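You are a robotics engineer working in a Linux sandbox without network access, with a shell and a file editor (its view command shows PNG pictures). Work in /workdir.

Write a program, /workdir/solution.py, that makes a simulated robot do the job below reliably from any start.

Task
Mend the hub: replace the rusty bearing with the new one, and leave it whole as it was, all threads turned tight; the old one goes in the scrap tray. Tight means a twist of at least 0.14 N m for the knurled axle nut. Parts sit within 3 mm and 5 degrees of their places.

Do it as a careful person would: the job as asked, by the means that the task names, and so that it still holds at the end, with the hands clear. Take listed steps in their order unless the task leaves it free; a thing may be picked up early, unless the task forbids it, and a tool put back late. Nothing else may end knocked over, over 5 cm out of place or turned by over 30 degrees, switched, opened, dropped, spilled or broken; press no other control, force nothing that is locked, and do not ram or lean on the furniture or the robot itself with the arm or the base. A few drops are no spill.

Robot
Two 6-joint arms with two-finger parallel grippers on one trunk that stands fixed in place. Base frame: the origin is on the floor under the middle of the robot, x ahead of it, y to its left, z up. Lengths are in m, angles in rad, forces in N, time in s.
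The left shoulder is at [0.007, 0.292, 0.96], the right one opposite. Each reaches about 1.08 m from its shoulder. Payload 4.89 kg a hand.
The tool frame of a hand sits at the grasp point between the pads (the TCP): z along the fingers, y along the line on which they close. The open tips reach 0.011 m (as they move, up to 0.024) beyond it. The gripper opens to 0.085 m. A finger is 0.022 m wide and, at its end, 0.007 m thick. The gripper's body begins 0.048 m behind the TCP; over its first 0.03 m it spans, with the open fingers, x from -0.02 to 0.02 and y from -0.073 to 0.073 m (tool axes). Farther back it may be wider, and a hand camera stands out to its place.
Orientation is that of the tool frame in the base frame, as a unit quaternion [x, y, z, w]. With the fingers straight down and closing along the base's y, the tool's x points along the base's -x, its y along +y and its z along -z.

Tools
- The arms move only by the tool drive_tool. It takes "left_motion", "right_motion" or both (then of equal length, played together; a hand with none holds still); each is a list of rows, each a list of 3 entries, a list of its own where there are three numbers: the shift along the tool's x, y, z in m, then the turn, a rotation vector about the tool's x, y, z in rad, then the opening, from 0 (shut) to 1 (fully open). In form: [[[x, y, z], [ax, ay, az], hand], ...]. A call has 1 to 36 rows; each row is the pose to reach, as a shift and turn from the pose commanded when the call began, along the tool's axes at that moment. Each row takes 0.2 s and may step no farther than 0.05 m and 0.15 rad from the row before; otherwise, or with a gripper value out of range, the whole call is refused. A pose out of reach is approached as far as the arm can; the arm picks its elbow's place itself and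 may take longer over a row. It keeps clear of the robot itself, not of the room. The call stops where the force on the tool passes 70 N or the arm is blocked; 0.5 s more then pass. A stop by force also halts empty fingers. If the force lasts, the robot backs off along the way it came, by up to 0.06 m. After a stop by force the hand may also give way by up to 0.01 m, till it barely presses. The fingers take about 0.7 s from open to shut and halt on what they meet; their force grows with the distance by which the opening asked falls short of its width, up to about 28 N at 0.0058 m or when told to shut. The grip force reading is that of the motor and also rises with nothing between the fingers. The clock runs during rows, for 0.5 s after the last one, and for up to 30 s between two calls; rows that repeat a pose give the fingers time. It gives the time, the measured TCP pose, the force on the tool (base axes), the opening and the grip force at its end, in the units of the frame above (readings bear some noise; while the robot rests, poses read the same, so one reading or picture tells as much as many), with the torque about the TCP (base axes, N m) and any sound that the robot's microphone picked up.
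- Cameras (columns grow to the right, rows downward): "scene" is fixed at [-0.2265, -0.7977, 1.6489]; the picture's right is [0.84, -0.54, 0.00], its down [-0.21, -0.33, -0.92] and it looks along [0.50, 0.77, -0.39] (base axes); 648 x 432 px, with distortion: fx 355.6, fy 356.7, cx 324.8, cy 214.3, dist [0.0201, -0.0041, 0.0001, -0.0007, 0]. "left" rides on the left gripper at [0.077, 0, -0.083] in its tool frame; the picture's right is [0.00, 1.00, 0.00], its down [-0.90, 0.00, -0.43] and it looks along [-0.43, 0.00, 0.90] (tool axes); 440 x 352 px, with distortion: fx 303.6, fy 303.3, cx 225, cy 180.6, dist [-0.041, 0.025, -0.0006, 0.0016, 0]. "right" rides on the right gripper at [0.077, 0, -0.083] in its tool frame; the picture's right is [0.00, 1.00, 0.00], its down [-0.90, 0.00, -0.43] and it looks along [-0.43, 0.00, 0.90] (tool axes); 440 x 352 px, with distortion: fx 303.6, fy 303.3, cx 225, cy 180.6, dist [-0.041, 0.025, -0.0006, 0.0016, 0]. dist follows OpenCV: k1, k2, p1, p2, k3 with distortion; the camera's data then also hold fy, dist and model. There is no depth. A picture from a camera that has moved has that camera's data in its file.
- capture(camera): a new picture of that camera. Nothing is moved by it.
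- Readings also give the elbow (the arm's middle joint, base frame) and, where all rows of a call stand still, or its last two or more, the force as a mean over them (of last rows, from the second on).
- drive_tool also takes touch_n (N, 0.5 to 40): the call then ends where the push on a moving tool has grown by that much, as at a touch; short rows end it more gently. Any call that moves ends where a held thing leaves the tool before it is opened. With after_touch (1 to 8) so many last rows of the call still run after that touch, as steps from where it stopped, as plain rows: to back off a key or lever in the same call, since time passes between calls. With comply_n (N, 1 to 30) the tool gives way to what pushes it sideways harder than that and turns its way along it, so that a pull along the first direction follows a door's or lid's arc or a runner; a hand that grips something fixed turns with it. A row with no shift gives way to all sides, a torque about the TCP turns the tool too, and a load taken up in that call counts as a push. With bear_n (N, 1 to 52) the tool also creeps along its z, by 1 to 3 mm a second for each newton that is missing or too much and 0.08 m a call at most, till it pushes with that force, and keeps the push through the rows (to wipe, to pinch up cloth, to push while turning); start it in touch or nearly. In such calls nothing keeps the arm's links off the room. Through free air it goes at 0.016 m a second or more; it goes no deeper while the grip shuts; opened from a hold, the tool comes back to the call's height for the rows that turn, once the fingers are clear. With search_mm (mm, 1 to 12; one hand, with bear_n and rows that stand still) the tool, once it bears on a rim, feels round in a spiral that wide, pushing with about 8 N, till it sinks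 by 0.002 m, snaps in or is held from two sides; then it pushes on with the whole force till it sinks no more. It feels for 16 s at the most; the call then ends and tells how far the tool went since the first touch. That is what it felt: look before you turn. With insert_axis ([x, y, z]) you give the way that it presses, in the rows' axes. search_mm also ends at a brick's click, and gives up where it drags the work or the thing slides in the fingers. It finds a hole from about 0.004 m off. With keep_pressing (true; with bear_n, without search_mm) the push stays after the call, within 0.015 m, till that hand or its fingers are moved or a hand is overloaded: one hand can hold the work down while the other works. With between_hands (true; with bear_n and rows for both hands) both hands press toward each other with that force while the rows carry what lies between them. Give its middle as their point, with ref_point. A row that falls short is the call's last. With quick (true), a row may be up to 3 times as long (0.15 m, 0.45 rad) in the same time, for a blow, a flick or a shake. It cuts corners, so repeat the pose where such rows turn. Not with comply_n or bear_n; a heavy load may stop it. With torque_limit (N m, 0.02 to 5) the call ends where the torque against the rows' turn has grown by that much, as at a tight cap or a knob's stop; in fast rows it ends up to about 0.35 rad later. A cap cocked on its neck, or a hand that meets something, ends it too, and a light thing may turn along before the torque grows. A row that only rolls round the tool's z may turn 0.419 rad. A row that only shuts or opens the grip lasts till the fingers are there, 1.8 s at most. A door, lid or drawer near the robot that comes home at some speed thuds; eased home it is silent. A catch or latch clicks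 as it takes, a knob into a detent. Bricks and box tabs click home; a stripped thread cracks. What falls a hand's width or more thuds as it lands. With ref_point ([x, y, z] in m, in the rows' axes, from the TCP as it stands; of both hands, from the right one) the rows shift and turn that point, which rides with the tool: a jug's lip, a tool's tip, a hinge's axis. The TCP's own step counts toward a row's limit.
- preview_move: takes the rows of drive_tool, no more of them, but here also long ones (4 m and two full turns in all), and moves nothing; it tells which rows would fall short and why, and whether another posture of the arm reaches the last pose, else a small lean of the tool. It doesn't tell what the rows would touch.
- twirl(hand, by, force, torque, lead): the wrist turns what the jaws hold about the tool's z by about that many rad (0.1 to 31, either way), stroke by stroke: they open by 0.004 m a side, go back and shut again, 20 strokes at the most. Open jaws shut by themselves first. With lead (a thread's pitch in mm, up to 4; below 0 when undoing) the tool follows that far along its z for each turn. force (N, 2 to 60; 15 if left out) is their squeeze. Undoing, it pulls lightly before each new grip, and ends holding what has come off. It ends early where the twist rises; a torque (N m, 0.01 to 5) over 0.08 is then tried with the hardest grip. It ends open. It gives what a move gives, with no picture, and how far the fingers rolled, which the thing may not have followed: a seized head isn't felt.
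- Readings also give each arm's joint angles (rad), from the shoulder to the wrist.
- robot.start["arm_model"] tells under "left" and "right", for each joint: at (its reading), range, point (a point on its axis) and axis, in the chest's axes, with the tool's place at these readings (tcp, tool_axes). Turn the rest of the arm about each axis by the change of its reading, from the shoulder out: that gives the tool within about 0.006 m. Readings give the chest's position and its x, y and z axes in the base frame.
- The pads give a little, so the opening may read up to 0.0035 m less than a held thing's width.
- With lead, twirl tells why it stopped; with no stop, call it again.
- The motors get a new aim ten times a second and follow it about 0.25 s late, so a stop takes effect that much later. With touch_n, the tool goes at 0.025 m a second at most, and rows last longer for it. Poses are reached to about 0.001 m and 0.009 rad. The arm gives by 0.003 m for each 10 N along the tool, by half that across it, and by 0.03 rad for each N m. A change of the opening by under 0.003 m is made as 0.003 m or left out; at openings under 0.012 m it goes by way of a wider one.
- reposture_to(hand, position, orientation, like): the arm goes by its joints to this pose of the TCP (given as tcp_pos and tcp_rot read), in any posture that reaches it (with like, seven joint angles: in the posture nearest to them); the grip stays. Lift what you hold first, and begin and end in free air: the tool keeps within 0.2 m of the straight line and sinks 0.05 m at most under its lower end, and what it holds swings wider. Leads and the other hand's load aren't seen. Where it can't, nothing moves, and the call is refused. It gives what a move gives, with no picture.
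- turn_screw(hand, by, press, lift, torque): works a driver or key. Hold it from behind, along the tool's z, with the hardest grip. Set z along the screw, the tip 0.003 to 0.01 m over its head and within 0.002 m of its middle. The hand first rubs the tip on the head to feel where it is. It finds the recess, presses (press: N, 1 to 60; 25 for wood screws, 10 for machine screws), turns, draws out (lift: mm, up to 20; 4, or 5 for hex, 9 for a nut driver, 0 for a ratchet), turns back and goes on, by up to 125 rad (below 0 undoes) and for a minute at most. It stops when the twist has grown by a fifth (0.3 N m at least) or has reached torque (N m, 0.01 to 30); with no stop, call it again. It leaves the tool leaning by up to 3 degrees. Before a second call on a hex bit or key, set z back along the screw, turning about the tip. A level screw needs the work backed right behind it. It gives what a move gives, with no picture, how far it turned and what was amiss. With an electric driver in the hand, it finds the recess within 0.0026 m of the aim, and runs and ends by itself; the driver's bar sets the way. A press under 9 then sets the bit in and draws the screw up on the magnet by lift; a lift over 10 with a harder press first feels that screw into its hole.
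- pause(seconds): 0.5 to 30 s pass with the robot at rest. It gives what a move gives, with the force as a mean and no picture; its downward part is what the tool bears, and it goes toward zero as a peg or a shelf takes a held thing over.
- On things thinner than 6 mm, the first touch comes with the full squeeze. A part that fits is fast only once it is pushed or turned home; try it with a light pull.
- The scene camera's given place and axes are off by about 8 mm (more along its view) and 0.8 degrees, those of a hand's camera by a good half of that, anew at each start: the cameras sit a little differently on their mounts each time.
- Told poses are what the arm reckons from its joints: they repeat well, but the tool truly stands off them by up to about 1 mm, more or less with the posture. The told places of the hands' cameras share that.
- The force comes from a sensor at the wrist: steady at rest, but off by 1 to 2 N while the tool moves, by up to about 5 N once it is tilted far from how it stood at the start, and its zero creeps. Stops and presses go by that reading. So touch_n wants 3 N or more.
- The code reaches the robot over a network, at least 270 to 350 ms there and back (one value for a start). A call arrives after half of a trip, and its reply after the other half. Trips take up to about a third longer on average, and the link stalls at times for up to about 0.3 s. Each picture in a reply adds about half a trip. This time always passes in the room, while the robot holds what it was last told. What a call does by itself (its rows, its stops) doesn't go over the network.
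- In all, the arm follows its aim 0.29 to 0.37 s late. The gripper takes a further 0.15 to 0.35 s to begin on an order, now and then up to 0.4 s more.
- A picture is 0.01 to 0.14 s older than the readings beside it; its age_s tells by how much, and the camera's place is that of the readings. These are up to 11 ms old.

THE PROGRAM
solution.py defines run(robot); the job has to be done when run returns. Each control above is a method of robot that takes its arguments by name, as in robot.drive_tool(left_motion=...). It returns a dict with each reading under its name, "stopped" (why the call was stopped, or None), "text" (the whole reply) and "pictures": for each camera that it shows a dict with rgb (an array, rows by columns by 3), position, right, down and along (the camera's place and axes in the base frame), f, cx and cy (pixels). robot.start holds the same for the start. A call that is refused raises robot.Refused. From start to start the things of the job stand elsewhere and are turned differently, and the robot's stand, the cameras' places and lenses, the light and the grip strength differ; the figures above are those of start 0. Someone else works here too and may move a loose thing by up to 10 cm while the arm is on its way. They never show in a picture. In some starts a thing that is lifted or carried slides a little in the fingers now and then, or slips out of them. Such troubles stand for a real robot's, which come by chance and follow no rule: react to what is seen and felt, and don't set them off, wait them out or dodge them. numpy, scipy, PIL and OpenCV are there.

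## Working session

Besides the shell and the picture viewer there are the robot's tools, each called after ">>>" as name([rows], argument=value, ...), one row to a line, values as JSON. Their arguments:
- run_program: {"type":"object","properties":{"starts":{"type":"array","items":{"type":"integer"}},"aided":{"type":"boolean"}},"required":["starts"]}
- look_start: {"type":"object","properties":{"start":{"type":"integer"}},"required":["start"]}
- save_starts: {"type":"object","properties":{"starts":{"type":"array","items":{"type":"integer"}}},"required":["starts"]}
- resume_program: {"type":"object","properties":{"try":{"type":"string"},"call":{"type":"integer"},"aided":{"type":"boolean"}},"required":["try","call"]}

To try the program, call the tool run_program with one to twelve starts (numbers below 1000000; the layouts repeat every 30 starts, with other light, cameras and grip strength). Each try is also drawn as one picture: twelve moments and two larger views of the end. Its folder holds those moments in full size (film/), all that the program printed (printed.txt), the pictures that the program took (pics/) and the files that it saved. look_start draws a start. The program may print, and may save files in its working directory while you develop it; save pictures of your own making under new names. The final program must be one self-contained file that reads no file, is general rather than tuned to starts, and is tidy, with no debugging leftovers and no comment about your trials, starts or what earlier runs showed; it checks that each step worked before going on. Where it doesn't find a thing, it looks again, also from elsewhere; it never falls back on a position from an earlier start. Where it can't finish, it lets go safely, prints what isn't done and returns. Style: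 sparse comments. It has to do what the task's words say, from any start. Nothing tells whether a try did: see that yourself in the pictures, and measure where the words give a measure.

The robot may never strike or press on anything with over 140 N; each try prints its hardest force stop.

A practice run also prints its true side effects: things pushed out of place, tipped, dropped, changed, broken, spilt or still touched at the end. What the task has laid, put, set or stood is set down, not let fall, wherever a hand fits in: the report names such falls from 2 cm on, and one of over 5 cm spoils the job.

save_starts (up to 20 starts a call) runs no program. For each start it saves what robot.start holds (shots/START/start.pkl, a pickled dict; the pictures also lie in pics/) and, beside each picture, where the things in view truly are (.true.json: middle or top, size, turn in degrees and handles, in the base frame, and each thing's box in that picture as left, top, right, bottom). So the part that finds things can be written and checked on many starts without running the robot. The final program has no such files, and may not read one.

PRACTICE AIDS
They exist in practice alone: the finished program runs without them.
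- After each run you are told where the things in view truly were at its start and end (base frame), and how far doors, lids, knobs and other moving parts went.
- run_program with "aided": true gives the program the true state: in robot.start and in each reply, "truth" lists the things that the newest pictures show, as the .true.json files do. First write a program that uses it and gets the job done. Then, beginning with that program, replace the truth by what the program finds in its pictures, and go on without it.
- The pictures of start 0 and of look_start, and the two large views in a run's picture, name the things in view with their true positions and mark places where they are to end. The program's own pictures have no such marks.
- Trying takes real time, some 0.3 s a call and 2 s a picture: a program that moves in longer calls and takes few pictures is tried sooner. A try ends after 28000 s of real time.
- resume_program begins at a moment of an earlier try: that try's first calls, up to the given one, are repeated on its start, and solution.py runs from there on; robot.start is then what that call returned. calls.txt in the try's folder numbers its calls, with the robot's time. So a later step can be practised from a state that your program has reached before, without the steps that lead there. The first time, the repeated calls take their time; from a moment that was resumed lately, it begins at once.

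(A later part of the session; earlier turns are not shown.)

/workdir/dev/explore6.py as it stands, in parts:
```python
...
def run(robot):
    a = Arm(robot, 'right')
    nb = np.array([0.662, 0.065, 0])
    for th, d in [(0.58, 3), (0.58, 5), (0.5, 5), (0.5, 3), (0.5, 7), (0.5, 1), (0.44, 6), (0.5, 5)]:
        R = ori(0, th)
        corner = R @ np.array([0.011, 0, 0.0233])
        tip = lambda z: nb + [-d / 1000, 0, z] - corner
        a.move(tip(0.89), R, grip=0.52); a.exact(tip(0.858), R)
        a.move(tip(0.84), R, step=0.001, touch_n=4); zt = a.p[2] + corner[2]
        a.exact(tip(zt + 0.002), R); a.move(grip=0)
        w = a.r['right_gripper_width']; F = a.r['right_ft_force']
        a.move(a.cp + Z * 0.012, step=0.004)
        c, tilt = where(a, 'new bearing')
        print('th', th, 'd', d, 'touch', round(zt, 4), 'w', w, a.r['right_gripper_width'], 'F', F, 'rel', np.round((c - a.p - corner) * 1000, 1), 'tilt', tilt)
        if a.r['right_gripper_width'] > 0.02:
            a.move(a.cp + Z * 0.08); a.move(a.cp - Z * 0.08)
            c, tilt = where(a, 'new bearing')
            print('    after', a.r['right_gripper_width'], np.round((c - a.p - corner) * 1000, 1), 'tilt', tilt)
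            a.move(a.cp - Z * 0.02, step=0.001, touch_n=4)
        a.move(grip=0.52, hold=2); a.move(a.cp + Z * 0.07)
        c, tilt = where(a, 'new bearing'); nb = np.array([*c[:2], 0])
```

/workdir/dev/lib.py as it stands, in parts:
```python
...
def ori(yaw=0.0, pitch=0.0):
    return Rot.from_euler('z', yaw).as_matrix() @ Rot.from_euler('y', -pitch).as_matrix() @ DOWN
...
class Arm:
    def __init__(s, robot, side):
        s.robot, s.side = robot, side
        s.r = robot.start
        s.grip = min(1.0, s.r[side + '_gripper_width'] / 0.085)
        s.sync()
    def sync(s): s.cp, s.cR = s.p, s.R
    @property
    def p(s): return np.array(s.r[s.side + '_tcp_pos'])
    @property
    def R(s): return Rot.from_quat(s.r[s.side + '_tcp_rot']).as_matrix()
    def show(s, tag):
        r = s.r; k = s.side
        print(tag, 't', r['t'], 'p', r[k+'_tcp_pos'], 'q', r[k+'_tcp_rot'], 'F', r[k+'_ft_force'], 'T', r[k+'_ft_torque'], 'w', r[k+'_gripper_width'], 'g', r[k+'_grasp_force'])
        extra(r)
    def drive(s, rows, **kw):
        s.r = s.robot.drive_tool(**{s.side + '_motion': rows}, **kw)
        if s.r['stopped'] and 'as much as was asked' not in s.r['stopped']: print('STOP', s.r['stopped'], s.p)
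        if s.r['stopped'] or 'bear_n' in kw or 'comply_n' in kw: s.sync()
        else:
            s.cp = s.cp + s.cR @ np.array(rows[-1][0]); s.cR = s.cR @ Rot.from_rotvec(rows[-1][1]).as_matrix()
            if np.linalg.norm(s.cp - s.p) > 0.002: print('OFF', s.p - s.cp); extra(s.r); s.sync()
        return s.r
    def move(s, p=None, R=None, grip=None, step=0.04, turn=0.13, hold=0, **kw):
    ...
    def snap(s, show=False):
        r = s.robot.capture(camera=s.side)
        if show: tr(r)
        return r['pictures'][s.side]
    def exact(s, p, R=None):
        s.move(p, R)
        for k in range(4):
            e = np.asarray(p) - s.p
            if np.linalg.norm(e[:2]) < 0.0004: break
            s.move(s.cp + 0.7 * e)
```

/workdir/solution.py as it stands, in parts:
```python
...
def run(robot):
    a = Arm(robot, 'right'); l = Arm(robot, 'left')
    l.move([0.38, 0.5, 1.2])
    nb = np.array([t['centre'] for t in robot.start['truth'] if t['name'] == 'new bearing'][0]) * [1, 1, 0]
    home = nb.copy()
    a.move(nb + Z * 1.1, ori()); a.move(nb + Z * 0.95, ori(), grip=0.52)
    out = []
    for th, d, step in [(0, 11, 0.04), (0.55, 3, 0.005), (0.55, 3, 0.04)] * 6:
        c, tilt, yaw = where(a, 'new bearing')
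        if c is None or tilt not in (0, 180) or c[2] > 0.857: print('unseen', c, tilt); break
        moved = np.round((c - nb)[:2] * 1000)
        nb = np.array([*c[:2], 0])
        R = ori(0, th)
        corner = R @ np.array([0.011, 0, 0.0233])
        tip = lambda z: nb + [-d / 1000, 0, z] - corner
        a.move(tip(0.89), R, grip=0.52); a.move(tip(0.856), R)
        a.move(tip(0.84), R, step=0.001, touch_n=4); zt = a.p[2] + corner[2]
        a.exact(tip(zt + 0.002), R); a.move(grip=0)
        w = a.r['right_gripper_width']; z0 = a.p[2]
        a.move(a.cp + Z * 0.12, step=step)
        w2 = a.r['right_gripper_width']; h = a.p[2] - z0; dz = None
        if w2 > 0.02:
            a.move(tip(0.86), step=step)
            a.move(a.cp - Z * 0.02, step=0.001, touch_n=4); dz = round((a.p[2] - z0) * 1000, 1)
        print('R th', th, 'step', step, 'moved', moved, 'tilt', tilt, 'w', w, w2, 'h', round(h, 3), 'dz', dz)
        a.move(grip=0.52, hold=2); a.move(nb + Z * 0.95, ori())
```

>>> run_program(starts=[14,15,44,45,74,75], aided=true)

```text
start 14: the program ran to its end; ended at 454 s after 231 calls; force stops 0; side effects: none; picture: runs/011_start14/film.png
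truly, at the start (base frame, m): new bearing middle [0.662, 0.065, 0.855], turned -167.0 degrees; hub shell middle [0.64, -0.11, 0.932], turned -90.0 degrees; dust cover middle [0.64, -0.11, 0.972], turned -90.0 degrees; knurled axle nut middle [0.64, -0.11, 0.986], turned -90.0 degrees; scrap top [0.68, -0.3, 0.854], turned -90.0 degrees; scrap tray middle [0.68, -0.3, 0.861], turned -90.0 degrees; axle vise middle [0.64, -0.11, 0.922], turned -90.0 degrees; tumble dryer power button middle [0.439, -0.26, 0.76], slid to -0.0 (shut 0.0, open 0.002)
truly, at the end (base frame, m): new bearing middle [0.666, 0.062, 0.855], turned -165.0 degrees; hub shell middle [0.64, -0.11, 0.932], turned -90.0 degrees; dust cover middle [0.64, -0.11, 0.972], turned -90.0 degrees; knurled axle nut middle [0.64, -0.11, 0.986], turned -90.0 degrees; scrap top [0.68, -0.3, 0.854], turned -90.0 degrees; axle vise middle [0.64, -0.11, 0.922], turned -90.0 degrees; tumble dryer water tank middle [0.513, 0.078, 0.768], slid to 0.0 (shut 0.0, open 0.2); laundry tablet middle [0.977, 0.05, 0.862], turned 90.0 degrees; tumble dryer program dial middle [0.431, -0.105, 0.776], turned to -0.0 degrees (shut 0.0, open 315.0); leaflet middle [0.899, -0.2, 0.978], turned -90.0 degrees; washing machine start button middle [0.464, 0.275, 0.76], slid to -0.0 (shut 0.0, open 0.002); tablet tray middle [1.01, 0.05, 0.857], turned 90.0 degrees; scrap tray middle [0.68, -0.3, 0.861], turned -90.0 degrees; washing machine power button middle [0.464, 0.38, 0.76], slid to -0.0 (shut 0.0, open 0.002); tumble dryer power button middle [0.439, -0.26, 0.76], slid to -0.0 (shut 0.0, open 0.002)
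truly, parts that move: tumble dryer power button slides from 0 (shut) to 2 (open) mm: -0 at the start, -0 to -0 on the way, -0 at the end; tumble dryer water tank slides from 0 (shut) to 200 (open) mm: 0 at the start, 0 to 0 on the way, 0 at the end; tumble dryer program dial turns from 0 (shut) to 315 (open) degrees: -0 at the start, -0 to -0 on the way, -0 at the end; washing machine start button slides from 0 (shut) to 2 (open) mm: -0 at the start, -0 to -0 on the way, -0 at the end; washing machine power button slides from 0 (shut) to 2 (open) mm: -0 at the start, -0 to -0 on the way, -0 at the end
R th 0 step 0.04 moved [0. 0.] tilt 0 w 0.0313 0.0313 h 0.12 dz 0.1
R th 0.55 step 0.005 moved [0. 0.] tilt 0 w 0.0313 0.0313 h 0.12 dz 0.2
R th 0.55 step 0.04 moved [ 0. -1.] tilt 0 w 0.0308 0.0308 h 0.12 dz -0.2
R th 0 step 0.04 moved [ 1. -1.] tilt 0 w 0.0308 0.0308 h 0.12 dz 0.0
R th 0.55 step 0.005 moved [1. 0.] tilt 0 w 0.0308 0.0308 h 0.119 dz 1.3
R th 0.55 step 0.04 moved [0. 0.] tilt 0 w 0.0308 0.0308 h 0.12 dz 0.2
R th 0 step 0.04 moved [0. 0.] tilt 0 w 0.0308 0.0308 h 0.119 dz -0.2
R th 0.55 step 0.005 moved [0. 0.] tilt 0 w 0.0308 0.0308 h 0.119 dz 0.1
R th 0.55 step 0.04 moved [1. 0.] tilt 0 w 0.0308 0.0308 h 0.12 dz 0.0
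R th 0 step 0.04 moved [0. 0.] tilt 0 w 0.0308 0.0308 h 0.12 dz 0.1
R th 0.55 step 0.005 moved [0. 0.] tilt 0 w 0.0308 0.0308 h 0.12 dz 0.1
R th 0.55 step 0.04 moved [0. 0.] tilt 0 w 0.0308 0.0308 h 0.12 dz 0.0
R th 0 step 0.04 moved [1. 0.] tilt 0 w 0.0308 0.0308 h 0.119 dz 0.0
R th 0.55 step 0.005 moved [0. 0.] tilt 0 w 0.0308 0.0308 h 0.119 dz -0.1
R th 0.55 step 0.04 moved [-1.  0.] tilt 0 w 0.0308 0.0308 h 0.12 dz 0.1
R th 0 step 0.04 moved [ 0. -1.] tilt 0 w 0.0308 0.0308 h 0.12 dz 0.0
R th 0.55 step 0.005 moved [1. 0.] tilt 0 w 0.0308 0.0308 h 0.12 dz 0.0
R th 0.55 step 0.04 moved [0. 0.] tilt 0 w 0.0308 0.0308 h 0.12 dz -0.2

start 15: the program ran to its end; ended at 453 s after 228 calls; force stops 0; side effects: none; picture: runs/011_start15/film.png
truly, at the start (base frame, m): new bearing middle [0.632, 0.057, 0.855], turned 48.0 degrees; hub shell middle [0.64, -0.11, 0.932], turned -90.0 degrees; dust cover middle [0.64, -0.11, 0.972], turned -90.0 degrees; knurled axle nut middle [0.64, -0.11, 0.986], turned -90.0 degrees; scrap top [0.68, -0.3, 0.854], turned -90.0 degrees; scrap tray middle [0.68, -0.3, 0.861], turned -90.0 degrees; axle vise middle [0.64, -0.11, 0.922], turned -90.0 degrees; tumble dryer power button middle [0.439, -0.26, 0.76], slid to -0.0 (shut 0.0, open 0.002); tumble dryer start button middle [0.439, -0.365, 0.76], slid to -0.0 (shut 0.0, open 0.002); foot pump pedal middle [0.45, -0.59, 0.867], turned to -0.0 degrees (shut 0.0, open 24.0); tumble dryer program dial middle [0.431, -0.105, 0.776], turned to -0.0 degrees (shut 0.0, open 315.0)
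truly, at the end (base frame, m): new bearing middle [0.636, 0.042, 0.855], turned 57.0 degrees; hub shell middle [0.64, -0.11, 0.932], turned -90.0 degrees; dust cover middle [0.64, -0.11, 0.972], turned -90.0 degrees; knurled axle nut middle [0.64, -0.11, 0.986], turned -90.0 degrees; scrap top [0.68, -0.3, 0.854], turned -90.0 degrees; axle vise middle [0.64, -0.11, 0.922], turned -90.0 degrees; tumble dryer water tank middle [0.513, 0.078, 0.768], slid to 0.0 (shut 0.0, open 0.2); tumble dryer program dial middle [0.431, -0.105, 0.776], turned to -0.0 degrees (shut 0.0, open 315.0); leaflet middle [0.889, -0.202, 0.978], turned -90.0 degrees; washing machine start button middle [0.464, 0.275, 0.76], slid to -0.0 (shut 0.0, open 0.002); laundry tablet middle [0.977, 0.05, 0.862], turned 90.0 degrees; scrap tray middle [0.68, -0.3, 0.861], turned -90.0 degrees; tablet tray middle [1.01, 0.05, 0.857], turned 90.0 degrees; tumble dryer power button middle [0.439, -0.26, 0.76], slid to -0.0 (shut 0.0, open 0.002); washing machine power button middle [0.464, 0.38, 0.76], slid to -0.0 (shut 0.0, open 0.002)
truly, parts that move: tumble dryer power button slides from 0 (shut) to 2 (open) mm: -0 at the start, -0 to -0 on the way, -0 at the end; tumble dryer start button slides from 0 (shut) to 2 (open) mm: -0 at the start, -0 to -0 on the way, -0 at the end; foot pump pedal turns from 0 (shut) to 24 (open) degrees: -0 at the start, -0 to -0 on the way, -0 at the end; tumble dryer program dial turns from 0 (shut) to 315 (open) degrees: -0 at the start, -0 to -0 on the way, -0 at the end; tumble dryer water tank slides from 0 (shut) to 200 (open) mm: 0 at the start, 0 to 0 on the way, 0 at the end; washing machine start button slides from 0 (shut) to 2 (open) mm: -0 at the start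, -0 to -0 on the way, -0 at the end; washing machine power button slides from 0 (shut) to 2 (open) mm: -0 at the start, -0 to -0 on the way, -0 at the end
R th 0 step 0.04 moved [0. 0.] tilt 0 w 0.0312 0.0312 h 0.12 dz 0.0
R th 0.55 step 0.005 moved [0. 0.] tilt 0 w 0.0312 0.0312 h 0.119 dz 0.2
R th 0.55 step 0.04 moved [ 0. -1.] tilt 0 w 0.0307 0.0307 h 0.12 dz 0.2
R th 0 step 0.04 moved [ 0. -1.] tilt 0 w 0.0307 0.0307 h 0.12 dz 0.0
R th 0.55 step 0.005 moved [0. 0.] tilt 0 w 0.0307 0.0307 h 0.119 dz 0.0
R th 0.55 step 0.04 moved [ 0. -1.] tilt 0 w 0.0307 0.0307 h 0.12 dz 0.3
R th 0 step 0.04 moved [ 0. -1.] tilt 0 w 0.0307 0.0307 h 0.12 dz 0.1
R th 0.55 step 0.005 moved [ 0. -1.] tilt 0 w 0.0307 0.0307 h 0.12 dz -0.1
R th 0.55 step 0.04 moved [0. 0.] tilt 0 w 0.0307 0.0307 h 0.12 dz 0.1
R th 0 step 0.04 moved [ 0. -1.] tilt 0 w 0.0307 0.0307 h 0.121 dz 0.1
R th 0.55 step 0.005 moved [ 1. -1.] tilt 0 w 0.0307 0.0307 h 0.12 dz -0.1
R th 0.55 step 0.04 moved [ 0. -1.] tilt 0 w 0.0307 0.0307 h 0.12 dz -0.1
R th 0 step 0.04 moved [-1.  0.] tilt 0 w 0.0307 0.0307 h 0.119 dz 0.0
R th 0.55 step 0.005 moved [-1. -1.] tilt 0 w 0.0307 0.0307 h 0.12 dz 0.0
R th 0.55 step 0.04 moved [1. 0.] tilt 0 w 0.0307 0.0307 h 0.12 dz 0.2
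R th 0 step 0.04 moved [1. 0.] tilt 0 w 0.0307 0.0307 h 0.12 dz 0.1
STOP stopped in row 12 (right hand): the held thing left the tool; the commanded pose is now the measured one [0.627  0.047  0.9317]
R th 0.55 step 0.005 moved [ 0. -1.] tilt 0 w 0.0307 0.0 h 0.055 dz None
R th 0.55 step 0.04 moved [ 3. -5.] tilt 0 w 0.032 0.032 h 0.12 dz -0.1

start 44: the program ran to its end; ended at 456 s after 238 calls; force stops 0; side effects: none; picture: runs/011_start44/film.png
truly, at the start (base frame, m): new bearing middle [0.662, 0.065, 0.855], turned -167.0 degrees; hub shell middle [0.64, -0.11, 0.932], turned -90.0 degrees; dust cover middle [0.64, -0.11, 0.972], turned -90.0 degrees; knurled axle nut middle [0.64, -0.11, 0.986], turned -90.0 degrees; scrap top [0.68, -0.3, 0.854], turned -90.0 degrees; foot pump pedal middle [0.45, -0.59, 0.867], turned to -0.0 degrees (shut 0.0, open 24.0)
truly, at the end (base frame, m): new bearing middle [0.664, 0.059, 0.855], turned -165.0 degrees; hub shell middle [0.64, -0.11, 0.932], turned -90.0 degrees; dust cover middle [0.64, -0.11, 0.972], turned -90.0 degrees; knurled axle nut middle [0.64, -0.11, 0.986], turned -90.0 degrees; scrap top [0.68, -0.3, 0.854], turned -90.0 degrees; axle vise middle [0.64, -0.11, 0.922], turned -90.0 degrees; tumble dryer water tank middle [0.513, 0.078, 0.768], slid to 0.0 (shut 0.0, open 0.2); laundry tablet middle [0.977, 0.05, 0.862], turned 90.0 degrees; tumble dryer program dial middle [0.431, -0.105, 0.776], turned to -0.0 degrees (shut 0.0, open 315.0); leaflet middle [0.899, -0.2, 0.978], turned -90.0 degrees; washing machine start button middle [0.464, 0.275, 0.76], slid to -0.0 (shut 0.0, open 0.002); laundry tablet middle [1.01, 0.05, 0.862], turned 90.0 degrees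; tablet tray middle [1.01, 0.05, 0.857], turned 90.0 degrees; scrap tray middle [0.68, -0.3, 0.861], turned -90.0 degrees; washing machine power button middle [0.464, 0.38, 0.76], slid to -0.0 (shut 0.0, open 0.002); tumble dryer power button middle [0.439, -0.26, 0.76], slid to -0.0 (shut 0.0, open 0.002)
truly, parts that move: foot pump pedal turns from 0 (shut) to 24 (open) degrees: -0 at the start, -0 to -0 on the way, -0 at the end; tumble dryer water tank slides from 0 (shut) to 200 (open) mm: 0 at the start, 0 to 0 on the way, 0 at the end; tumble dryer program dial turns from 0 (shut) to 315 (open) degrees: -0 at the start, -0 to -0 on the way, -0 at the end; washing machine start button slides from 0 (shut) to 2 (open) mm: -0 at the start, -0 to -0 on the way, -0 at the end; washing machine power button slides from 0 (shut) to 2 (open) mm: -0 at the start, -0 to -0 on the way, -0 at the end; tumble dryer power button slides from 0 (shut) to 2 (open) mm: -0 at the start, -0 to -0 on the way, -0 at the end
R th 0 step 0.04 moved [0. 0.] tilt 0 w 0.0311 0.0311 h 0.12 dz -0.3
R th 0.55 step 0.005 moved [1. 0.] tilt 0 w 0.0311 0.0311 h 0.119 dz -0.1
R th 0.55 step 0.04 moved [0. 0.] tilt 0 w 0.0308 0.0308 h 0.12 dz 0.0
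R th 0 step 0.04 moved [ 1. -1.] tilt 0 w 0.0308 0.0308 h 0.12 dz -0.1
R th 0.55 step 0.005 moved [ 0. -1.] tilt 0 w 0.0308 0.0308 h 0.119 dz -0.1
R th 0.55 step 0.04 moved [ 0. -1.] tilt 0 w 0.0308 0.0308 h 0.119 dz 0.0
R th 0 step 0.04 moved [1. 0.] tilt 0 w 0.0308 0.0308 h 0.12 dz -0.2
R th 0.55 step 0.005 moved [-1. -1.] tilt 0 w 0.0308 0.0308 h 0.12 dz 0.4
R th 0.55 step 0.04 moved [1. 0.] tilt 0 w 0.0308 0.0308 h 0.12 dz 0.0
R th 0 step 0.04 moved [0. 0.] tilt 0 w 0.0308 0.0308 h 0.12 dz 0.1
R th 0.55 step 0.005 moved [-1. -1.] tilt 0 w 0.0308 0.0308 h 0.12 dz -0.1
R th 0.55 step 0.04 moved [1. 0.] tilt 0 w 0.0308 0.0308 h 0.12 dz -0.2
R th 0 step 0.04 moved [0. 0.] tilt 0 w 0.0308 0.0308 h 0.12 dz -0.1
R th 0.55 step 0.005 moved [-1.  0.] tilt 0 w 0.0308 0.0308 h 0.12 dz -0.3
R th 0.55 step 0.04 moved [0. 0.] tilt 0 w 0.0308 0.0308 h 0.119 dz -0.1
R th 0 step 0.04 moved [0. 0.] tilt 0 w 0.0308 0.0308 h 0.12 dz 0.0
R th 0.55 step 0.005 moved [-1.  0.] tilt 0 w 0.0308 0.0308 h 0.12 dz -0.2
R th 0.55 step 0.04 moved [ 0. -1.] tilt 0 w 0.0308 0.0308 h 0.119 dz 0.1

start 45: the program ran to its end; ended at 450 s after 236 calls; force stops 0; side effects: none; picture: runs/011_start45/film.png
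truly, at the start (base frame, m): new bearing middle [0.632, 0.057, 0.855], turned 48.0 degrees; hub shell middle [0.64, -0.11, 0.932], turned -90.0 degrees; dust cover middle [0.64, -0.11, 0.972], turned -90.0 degrees; knurled axle nut middle [0.64, -0.11, 0.986], turned -90.0 degrees; scrap top [0.68, -0.3, 0.854], turned -90.0 degrees; tumble dryer water tank middle [0.513, 0.078, 0.768], slid to 0.0 (shut 0.0, open 0.2); axle vise middle [0.64, -0.11, 0.922], turned -90.0 degrees; scrap tray middle [0.68, -0.3, 0.861], turned -90.0 degrees; washing machine start button middle [0.464, 0.275, 0.76], slid to -0.0 (shut 0.0, open 0.002); tumble dryer program dial middle [0.431, -0.105, 0.776], turned to -0.0 degrees (shut 0.0, open 315.0)
truly, at the end (base frame, m): new bearing middle [0.645, 0.065, 0.855], turned -173.0 degrees; hub shell middle [0.64, -0.11, 0.932], turned -90.0 degrees; dust cover middle [0.64, -0.11, 0.972], turned -90.0 degrees; knurled axle nut middle [0.64, -0.11, 0.986], turned -90.0 degrees; scrap top [0.68, -0.3, 0.854], turned -90.0 degrees; axle vise middle [0.64, -0.11, 0.922], turned -90.0 degrees; tumble dryer water tank middle [0.513, 0.078, 0.768], slid to 0.0 (shut 0.0, open 0.2); tumble dryer program dial middle [0.431, -0.105, 0.776], turned to -0.0 degrees (shut 0.0, open 315.0); washing machine start button middle [0.464, 0.275, 0.76], slid to -0.0 (shut 0.0, open 0.002); laundry tablet middle [0.977, 0.05, 0.862], turned 90.0 degrees; leaflet middle [0.889, -0.202, 0.978], turned -90.0 degrees; scrap tray middle [0.68, -0.3, 0.861], turned -90.0 degrees; tablet tray middle [1.01, 0.05, 0.857], turned 90.0 degrees; washing machine power button middle [0.464, 0.38, 0.76], slid to -0.0 (shut 0.0, open 0.002)
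truly, parts that move: tumble dryer water tank slides from 0 (shut) to 200 (open) mm: 0 at the start, 0 to 0 on the way, 0 at the end; washing machine start button slides from 0 (shut) to 2 (open) mm: -0 at the start, -0 to -0 on the way, -0 at the end; tumble dryer program dial turns from 0 (shut) to 315 (open) degrees: -0 at the start, -0 to -0 on the way, -0 at the end; washing machine power button slides from 0 (shut) to 2 (open) mm: -0 at the start, -0 to -0 on the way, -0 at the end; tumble dryer power button slides from 0 (shut) to 2 (open) mm: -0 at the start, -0 to -0 on the way, -0 at the end
R th 0 step 0.04 moved [0. 0.] tilt 0 w 0.0311 0.0311 h 0.119 dz -0.1
R th 0.55 step 0.005 moved [0. 0.] tilt 0 w 0.0311 0.0311 h 0.119 dz -0.3
R th 0.55 step 0.04 moved [0. 0.] tilt 0 w 0.0308 0.0308 h 0.12 dz 0.0
R th 0 step 0.04 moved [0. 0.] tilt 0 w 0.0308 0.0308 h 0.12 dz 0.2
R th 0.55 step 0.005 moved [0. 0.] tilt 0 w 0.0308 0.0308 h 0.12 dz -0.2
R th 0.55 step 0.04 moved [1. 0.] tilt 0 w 0.0308 0.0308 h 0.12 dz -0.2
R th 0 step 0.04 moved [0. 0.] tilt 0 w 0.0308 0.0308 h 0.119 dz -0.1
R th 0.55 step 0.005 moved [1. 0.] tilt 0 w 0.0308 0.0308 h 0.12 dz 0.1
R th 0.55 step 0.04 moved [0. 1.] tilt 0 w 0.0308 0.0308 h 0.12 dz 0.2
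R th 0 step 0.04 moved [0. 0.] tilt 0 w 0.0308 0.0308 h 0.12 dz 0.2
R th 0.55 step 0.005 moved [0. 0.] tilt 0 w 0.0308 0.0308 h 0.12 dz 0.1
R th 0.55 step 0.04 moved [1. 0.] tilt 0 w 0.0308 0.0308 h 0.121 dz -0.1
R th 0 step 0.04 moved [-1.  0.] tilt 0 w 0.0308 0.0308 h 0.12 dz -0.2
R th 0.55 step 0.005 moved [1. 0.] tilt 0 w 0.0308 0.0308 h 0.12 dz 0.1
R th 0.55 step 0.04 moved [0. 0.] tilt 0 w 0.0308 0.0308 h 0.121 dz -0.1
R th 0 step 0.04 moved [0. 0.] tilt 0 w 0.0308 0.0308 h 0.12 dz 0.2
R th 0.55 step 0.005 moved [0. 0.] tilt 0 w 0.0308 0.0308 h 0.12 dz 0.0
STOP stopped in row 3 (right hand): the held thing left the tool; the commanded pose is now the measured one [0.6306 0.0567 0.996 ]
R th 0.55 step 0.04 moved [1. 0.] tilt 0 w 0.0308 0.0 h 0.12 dz None

start 74: the program ran to its end; ended at 470 s after 239 calls; force stops 0; side effects: none; picture: runs/011_start74/film.png
truly, at the start (base frame, m): new bearing middle [0.662, 0.065, 0.855], turned -167.0 degrees; hub shell middle [0.64, -0.11, 0.932], turned -90.0 degrees; dust cover middle [0.64, -0.11, 0.972], turned -90.0 degrees; knurled axle nut middle [0.64, -0.11, 0.986], turned -90.0 degrees; scrap top [0.68, -0.3, 0.854], turned -90.0 degrees; axle vise middle [0.64, -0.11, 0.922], turned -90.0 degrees; scrap tray middle [0.68, -0.3, 0.861], turned -90.0 degrees; tumble dryer power button middle [0.439, -0.26, 0.76], slid to -0.0 (shut 0.0, open 0.002); tumble dryer water tank middle [0.513, 0.078, 0.768], slid to 0.0 (shut 0.0, open 0.2); tumble dryer program dial middle [0.431, -0.105, 0.776], turned to -0.0 degrees (shut 0.0, open 315.0); tumble dryer start button middle [0.439, -0.365, 0.76], slid to -0.0 (shut 0.0, open 0.002)
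truly, at the end (base frame, m): new bearing middle [0.708, 0.065, 0.855], turned -165.0 degrees; hub shell middle [0.64, -0.11, 0.932], turned -90.0 degrees; dust cover middle [0.64, -0.11, 0.972], turned -90.0 degrees; knurled axle nut middle [0.64, -0.11, 0.986], turned -90.0 degrees; scrap top [0.68, -0.3, 0.854], turned -90.0 degrees; axle vise middle [0.64, -0.11, 0.922], turned -90.0 degrees; tumble dryer water tank middle [0.513, 0.078, 0.768], slid to 0.0 (shut 0.0, open 0.2); laundry tablet middle [0.977, 0.05, 0.862], turned 90.0 degrees; laundry tablet middle [1.01, 0.05, 0.862], turned 90.0 degrees; tablet tray middle [1.01, 0.05, 0.857], turned 90.0 degrees; leaflet middle [0.899, -0.2, 0.978], turned -90.0 degrees; tumble dryer program dial middle [0.431, -0.105, 0.776], turned to -0.0 degrees (shut 0.0, open 315.0); washing machine start button middle [0.464, 0.275, 0.76], slid to -0.0 (shut 0.0, open 0.002); scrap tray middle [0.68, -0.3, 0.861], turned -90.0 degrees; washing machine power button middle [0.464, 0.38, 0.76], slid to -0.0 (shut 0.0, open 0.002)
truly, parts that move: tumble dryer power button slides from 0 (shut) to 2 (open) mm: -0 at the start, -0 to -0 on the way, -0 at the end; tumble dryer water tank slides from 0 (shut) to 200 (open) mm: 0 at the start, 0 to 0 on the way, 0 at the end; tumble dryer program dial turns from 0 (shut) to 315 (open) degrees: -0 at the start, -0 to -0 on the way, -0 at the end; tumble dryer start button slides from 0 (shut) to 2 (open) mm: -0 at the start, -0 to -0 on the way, -0 at the end; washing machine start button slides from 0 (shut) to 2 (open) mm: -0 at the start, -0 to -0 on the way, -0 at the end; washing machine power button slides from 0 (shut) to 2 (open) mm: -0 at the start, -0 to -0 on the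 way, -0 at the end
R th 0 step 0.04 moved [0. 0.] tilt 0 w 0.0308 0.0308 h 0.119 dz 0.1
R th 0.55 step 0.005 moved [1. 0.] tilt 0 w 0.0308 0.0308 h 0.12 dz 0.1
R th 0.55 step 0.04 moved [0. 0.] tilt 0 w 0.0308 0.0308 h 0.12 dz 0.2
R th 0 step 0.04 moved [0. 1.] tilt 0 w 0.0308 0.0308 h 0.12 dz 0.0
R th 0.55 step 0.005 moved [0. 0.] tilt 0 w 0.0308 0.0308 h 0.119 dz 0.0
STOP stopped in row 3 (right hand): the held thing left the tool; the commanded pose is now the measured one [0.6584 0.0662 0.9024]
R th 0.55 step 0.04 moved [1. 0.] tilt 0 w 0.0308 0.0308 h 0.12 dz 7.0
R th 0 step 0.04 moved [43.  1.] tilt 0 w 0.0308 0.0308 h 0.12 dz -0.1
R th 0.55 step 0.005 moved [1. 0.] tilt 0 w 0.0308 0.0308 h 0.12 dz 3.6
R th 0.55 step 0.04 moved [-1.  0.] tilt 0 w 0.0308 0.0308 h 0.12 dz -0.3
R th 0 step 0.04 moved [0. 0.] tilt 0 w 0.0308 0.0308 h 0.119 dz -0.1
R th 0.55 step 0.005 moved [0. 1.] tilt 0 w 0.0308 0.0308 h 0.12 dz 0.1
R th 0.55 step 0.04 moved [ 1. -1.] tilt 0 w 0.0308 0.0308 h 0.12 dz 0.1
R th 0 step 0.04 moved [0. 1.] tilt 0 w 0.0308 0.0308 h 0.12 dz 0.0
R th 0.55 step 0.005 moved [0. 0.] tilt 0 w 0.0308 0.0308 h 0.12 dz 0.1
R th 0.55 step 0.04 moved [0. 0.] tilt 0 w 0.0308 0.0308 h 0.12 dz 1.5
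STOP stopped in row 3 (right hand): the held thing left the tool; the commanded pose is now the measured one [0.7083 0.068  0.8847]
R th 0 step 0.04 moved [0. 0.] tilt 0 w 0.0308 0.0308 h 0.12 dz 9.8
R th 0.55 step 0.005 moved [-1. -3.] tilt 0 w 0.0308 0.0308 h 0.12 dz -0.2
R th 0.55 step 0.04 moved [0. 0.] tilt 0 w 0.0308 0.0308 h 0.12 dz 0.1

start 75: the program ran to its end; ended at 468 s after 245 calls; force stops 0; side effects: none; picture: runs/011_start75/film.png
truly, at the start (base frame, m): new bearing middle [0.632, 0.057, 0.855], turned 48.0 degrees; hub shell middle [0.64, -0.11, 0.932], turned -90.0 degrees; dust cover middle [0.64, -0.11, 0.972], turned -90.0 degrees; knurled axle nut middle [0.64, -0.11, 0.986], turned -90.0 degrees; scrap top [0.68, -0.3, 0.854], turned -90.0 degrees; axle vise middle [0.64, -0.11, 0.922], turned -90.0 degrees; scrap tray middle [0.68, -0.3, 0.861], turned -90.0 degrees
truly, at the end (base frame, m): new bearing middle [0.635, 0.065, 0.855], turned 45.0 degrees; hub shell middle [0.64, -0.11, 0.932], turned -90.0 degrees; dust cover middle [0.64, -0.11, 0.972], turned -90.0 degrees; knurled axle nut middle [0.64, -0.11, 0.986], turned -90.0 degrees; scrap top [0.68, -0.3, 0.854], turned -90.0 degrees; axle vise middle [0.64, -0.11, 0.922], turned -90.0 degrees; tumble dryer water tank middle [0.513, 0.078, 0.768], slid to 0.0 (shut 0.0, open 0.2); tumble dryer program dial middle [0.431, -0.105, 0.776], turned to -0.0 degrees (shut 0.0, open 315.0); washing machine start button middle [0.464, 0.275, 0.76], slid to -0.0 (shut 0.0, open 0.002); laundry tablet middle [0.977, 0.05, 0.862], turned 90.0 degrees; leaflet middle [0.889, -0.202, 0.978], turned -90.0 degrees; scrap tray middle [0.68, -0.3, 0.861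], turned -90.0 degrees; tablet tray middle [1.01, 0.05, 0.857], turned 90.0 degrees; washing machine power button middle [0.464, 0.38, 0.76], slid to -0.0 (shut 0.0, open 0.002); tumble dryer power button middle [0.439, -0.26, 0.76], slid to -0.0 (shut 0.0, open 0.002)
truly, parts that move: tumble dryer water tank slides from 0 (shut) to 200 (open) mm: 0 at the start, 0 to 0 on the way, 0 at the end; tumble dryer program dial turns from 0 (shut) to 315 (open) degrees: -0 at the start, -0 to -0 on the way, -0 at the end; washing machine start button slides from 0 (shut) to 2 (open) mm: -0 at the start, -0 to -0 on the way, -0 at the end; washing machine power button slides from 0 (shut) to 2 (open) mm: -0 at the start, -0 to -0 on the way, -0 at the end; tumble dryer power button slides from 0 (shut) to 2 (open) mm: -0 at the start, -0 to -0 on the way, -0 at the end
R th 0 step 0.04 moved [0. 0.] tilt 0 w 0.0312 0.0312 h 0.12 dz 0.3
R th 0.55 step 0.005 moved [0. 0.] tilt 0 w 0.0312 0.0312 h 0.12 dz 0.0
R th 0.55 step 0.04 moved [1. 1.] tilt 0 w 0.0312 0.0312 h 0.12 dz -0.2
R th 0 step 0.04 moved [0. 1.] tilt 0 w 0.0308 0.0308 h 0.12 dz 0.0
R th 0.55 step 0.005 moved [-1.  1.] tilt 0 w 0.0308 0.0308 h 0.12 dz 0.1
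R th 0.55 step 0.04 moved [1. 0.] tilt 0 w 0.0308 0.0308 h 0.12 dz 0.0
R th 0 step 0.04 moved [0. 0.] tilt 0 w 0.0308 0.0308 h 0.12 dz -0.3
R th 0.55 step 0.005 moved [-1.  1.] tilt 0 w 0.0308 0.0308 h 0.12 dz 0.0
R th 0.55 step 0.04 moved [1. 1.] tilt 0 w 0.0308 0.0308 h 0.12 dz 0.0
R th 0 step 0.04 moved [1. 1.] tilt 0 w 0.0308 0.0308 h 0.12 dz 0.1
R th 0.55 step 0.005 moved [0. 0.] tilt 0 w 0.0308 0.0308 h 0.12 dz -0.2
R th 0.55 step 0.04 moved [1. 0.] tilt 0 w 0.0308 0.0308 h 0.119 dz -0.2
R th 0 step 0.04 moved [0. 0.] tilt 0 w 0.0308 0.0308 h 0.12 dz 0.1
R th 0.55 step 0.005 moved [0. 0.] tilt 0 w 0.0308 0.0308 h 0.121 dz -0.3
R th 0.55 step 0.04 moved [0. 0.] tilt 0 w 0.0308 0.0308 h 0.12 dz 0.5
R th 0 step 0.04 moved [0. 0.] tilt 0 w 0.0308 0.0308 h 0.12 dz 0.2
R th 0.55 step 0.005 moved [0. 1.] tilt 0 w 0.0308 0.0308 h 0.12 dz 0.0
R th 0.55 step 0.04 moved [0. 0.] tilt 0 w 0.0308 0.0308 h 0.12 dz -0.1
```

```bash
cd /workdir
cat > dev/aided1.py <<'EOF'
import builtins, pickle
LOG = open('log.txt', 'w')
def print(*a): builtins.print(*a, file=LOG, flush=True)
SHOTS = []
def shot(a, tag):
    r = a.robot.capture(camera=a.side)
    SHOTS.append(dict(tag=tag, pic=r['pictures'][a.side], p=r[a.side + '_tcp_pos'], q=r[a.side + '_tcp_rot'], w=r[a.side + '_gripper_width'], truth=r.get('truth')))
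    return {t['name']: t for t in r.get('truth') or []}
class Lost(Exception): pass
def mv(a, *args, **kw):
    a.move(*args, **kw)
    if a.r['stopped'] and 'left the tool' in a.r['stopped']: raise Lost
NAMES = dict(nut='knurled axle nut', cover='dust cover', shell='hub shell', spacer='spacer sleeve', rusty='rusty bearing', new='new bearing')
# dia, seat, tip height over the part's foot
P = dict(nut=(0.029, 0.979, 0.001), cover=(0.037, 0.967, 0.001), shell=(0.042, 0.897, 0.0615), spacer=(0.019, 0.906, 0.027), rusty=(0.032, 0.896, -0.003), new=(0.032, 0.896, 0.0005))
TH = 0.56
def hold(name):
    if name in ('rusty', 'new'):
        R = ori(0, TH); return R, -R @ np.array([0.011, 0, 0.0233]) + [-0.003, 0, P[name][2]]
    return ori(), Z * (0.0233 + P[name][2])
def run(robot):
    try: job(robot)
    finally: pickle.dump(SHOTS, open('shots.pkl', 'wb'))
def job(robot):
    a = Arm(robot, 'right'); l = Arm(robot, 'left')
    T = {t['name']: t for t in robot.start['truth']}
    hub = np.array(T['hub shell']['centre']) * [1, 1, 0]
    l.move([0.38, 0.5, 1.2])
    a.move([0.5, -0.15, 1.2], ori()); shot(a, 'overview')
    a.move(hub + Z * 1.12); T.update(shot(a, 'cal'))
    for yaw, z in ((0, 1.04), (1.5, 1.04), (2.8, 1.06), (1.0, 1.1), (-1.5, 1.04), (-2.4, 1.08), (0, 1.08)):
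        a.move(hub + Z * z, ori(yaw)); shot(a, 'cal')
    a.move(hub + [0.0, 0, 1.05], ori(0, TH)); shot(a, 'cal')
    a.move(hub + [-0.03, 0.05, 1.06], ori(0, 0.3)); shot(a, 'cal')
    print(robot.preview_move(right_motion=[[[0, 0, 0.01], [0, 0, 0], 1]])['text'][:600])
    r = robot.preview_move(right_motion=[[[-0.2, 0, 0.0], [0, 0, 0], 1], [[-0.7, 0, 0.0], [0, 0, 0], 1]]); print(r['text'][:900], list(r))
    at = dict(new=np.array(T['new bearing']['centre']) * [1, 1, 0])
    spots = dict(nut=hub + [-0.11, -0.16, 0], cover=hub + [-0.11, 0.0, 0], shell=hub + [-0.09, -0.09, 0], spacer=hub + [-0.02, -0.105, 0])
    def survey(name):
        a.move([*a.cp[:2], 1.12], grip=0.6); a.move(hub + [-0.05, 0, 1.15], ori())
        t = shot(a, 'lost ' + name).get(NAMES[name])
        print('LOST', name, t and (np.round(t['centre'] - hub, 3), t['tilt']))
        if t:
            a.move([*t['centre'][:2], 1.04]); shot(a, 'lost ' + name)
            at[name] = np.array(t['centre']) * [1, 1, 0]
        return t
    def take(name):
        R, off = hold(name); d, seat, _ = P[name]
        a.move(hub + Z * 1.05, ori(), grip=(d + 0.016) / 0.085); shot(a, 'before ' + name)
        a.move(hub + Z * 1.04, R); a.move(hub + Z * (seat + 0.01) + off, R); a.exact(hub + Z * seat + off, R)
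        if name == 'nut':
            for k in range(4):
                a.r = robot.twirl(hand='right', by=-25, force=30, lead=-1.75); a.sync(); a.show('tw')
                if a.r['right_gripper_width'] < 0.032: break
            a.grip = 0
            mv(a, a.cp + Z * 0.015, step=0.005)
            mv(a, R=ori(1.4))
        else:
            a.move(grip=0); a.show('grip ' + name); shot(a, 'gripped ' + name)
            mv(a, hub + Z * 1.003 + off, R, step=0.02); 
        shot(a, 'lifted ' + name)
        spot = spots[name] if name != 'rusty' else hub + [0.04, -0.19, 0.004]
        mv(a, spot * [1, 1, 0] + Z * 1.003 + off, R); mv(a, spot + Z * 0.862 + off)
        mv(a, spot + Z * 0.84 + off, step=0.001, touch_n=4); print('down', name, 'slide', round((a.p - off - spot)[2] - 0.85, 4))
        a.move(grip=(d + 0.014) / 0.085, hold=2); a.move([*a.cp[:2], 1.05], R); at[name] = spot
        if name == 'rusty': a.move(spot + Z * 1.0, ori()); shot(a, 'in tray'); a.move(spot + Z * 1.05)
    def put(name):
        R, off = hold(name); d, seat, _ = P[name]
        a.move([*a.cp[:2], 1.06]); a.move(at[name] + Z * 1.06, ori(), grip=(d + 0.014) / 0.085)
        t = shot(a, 'table ' + name).get(NAMES[name])
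        if t:
            if np.linalg.norm(np.array(t['centre'][:2]) - at[name][:2]) > 0.003: print('MOVED', name, t['centre'] - at[name])
            at[name] = np.array(t['centre']) * [1, 1, 0]
        a.move(at[name] + Z * (0.9 if name != 'shell' else 0.88) + off, R); t = shot(a, 'near ' + name).get(NAMES[name])
        if t and np.linalg.norm(np.array(t['centre'][:2]) - at[name][:2]) > 0.003:
            print('MOVED late', name, t['centre'] - at[name]); return put(name)
        a.move(at[name] + Z * 0.856 + off, R)
        if name in ('new', 'cover', 'nut'):
            a.move(a.cp - Z * 0.015, R, step=0.001, touch_n=4); a.exact([*(at[name] + off)[:2], a.p[2] + 0.0022], R)
        else: a.exact(at[name] + Z * 0.85 + off, R)
        a.move(grip=0); a.show('pick ' + name); shot(a, 'picked ' + name)
        if a.r['right_gripper_width'] < d - 0.004: raise Lost
        mv(a, at[name] + Z * 1.01 + off, R); mv(a, hub + Z * 1.01 + off, R); shot(a, 'hover ' + name)
        a.exact(hub + Z * 1.0 + off, R)
        mv(a, a.cp - Z * 0.015, step=0.001, touch_n=5); print('push', name, round((a.p - off)[2], 4), bool(a.r['stopped']))
        foot = lambda: (a.p - off)[2]
        if name == 'nut':
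            shot(a, 'nut on')
            a.drive([[[0, 0, 0], [0, 0, 0], 0]] * 3, bear_n=8, search_mm=5); a.show('search'); shot(a, 'nut on')
            for k in range(4):
                a.r = robot.twirl(hand='right', by=25, force=20, lead=1.75, torque=0.22); a.sync(); a.show('tw'); t = shot(a, 'nut tw').get(NAMES[name]); print(t)
                if a.r['stopped']: break
            a.move(hub + Z * 1.003, ori(), grip=0.5); a.move(grip=0); a.show('regrip')
            for k in range(3):
                a.drive([[[0, 0, 0], [0, 0, 0.01 * i], 0] for i in range(1, 21)], torque_limit=0.18); a.show('torque')
                if a.r['stopped']: break
            a.move(grip=0.55, hold=2); a.move(hub + Z * 1.08, ori()); shot(a, 'done')
            return
        for k in range(3):
            if a.r['stopped'] and foot() > seat + 0.006:
                a.drive([[[0, 0, 0], [0, 0, 0], 0]] * 3, bear_n=8, search_mm=5, insert_axis=(a.cR.T @ -Z).tolist()); a.show('search')
                if a.r['stopped'] and 'left the tool' in a.r['stopped']: raise Lost
            n = max(0.001, (foot() - seat + 0.005) / 30)
            mv(a, [*a.cp[:2], seat - 0.005 + off[2]], R, step=n, touch_n=8); print('in', name, round(foot(), 4), a.r['right_ft_force'])
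            if foot() < seat + 0.006: break
        a.move(grip=(d + 0.014) / 0.085, hold=2); a.move(hub + Z * 1.05, R); a.move(R=ori()); print(shot(a, 'after ' + name).get(NAMES[name]))
    for name in ('nut', 'cover', 'shell', 'spacer', 'rusty'):
        for k in range(3):
            try: take(name); break
            except Lost:
                t = survey(name)
                if not t or t['centre'][2] < P[name][1] - 0.005: break
    for name in ('new', 'spacer', 'shell', 'cover', 'nut'):
        for k in range(3):
            try: put(name); break
            except Lost:
                t = survey(name)
                if t and np.linalg.norm(at[name] - hub) < 0.003: break
                if not t or t['tilt'] not in (0, 180): return
EOF
cat dev/lib.py dev/aided1.py > solution.py
```

```text
(no output)
```

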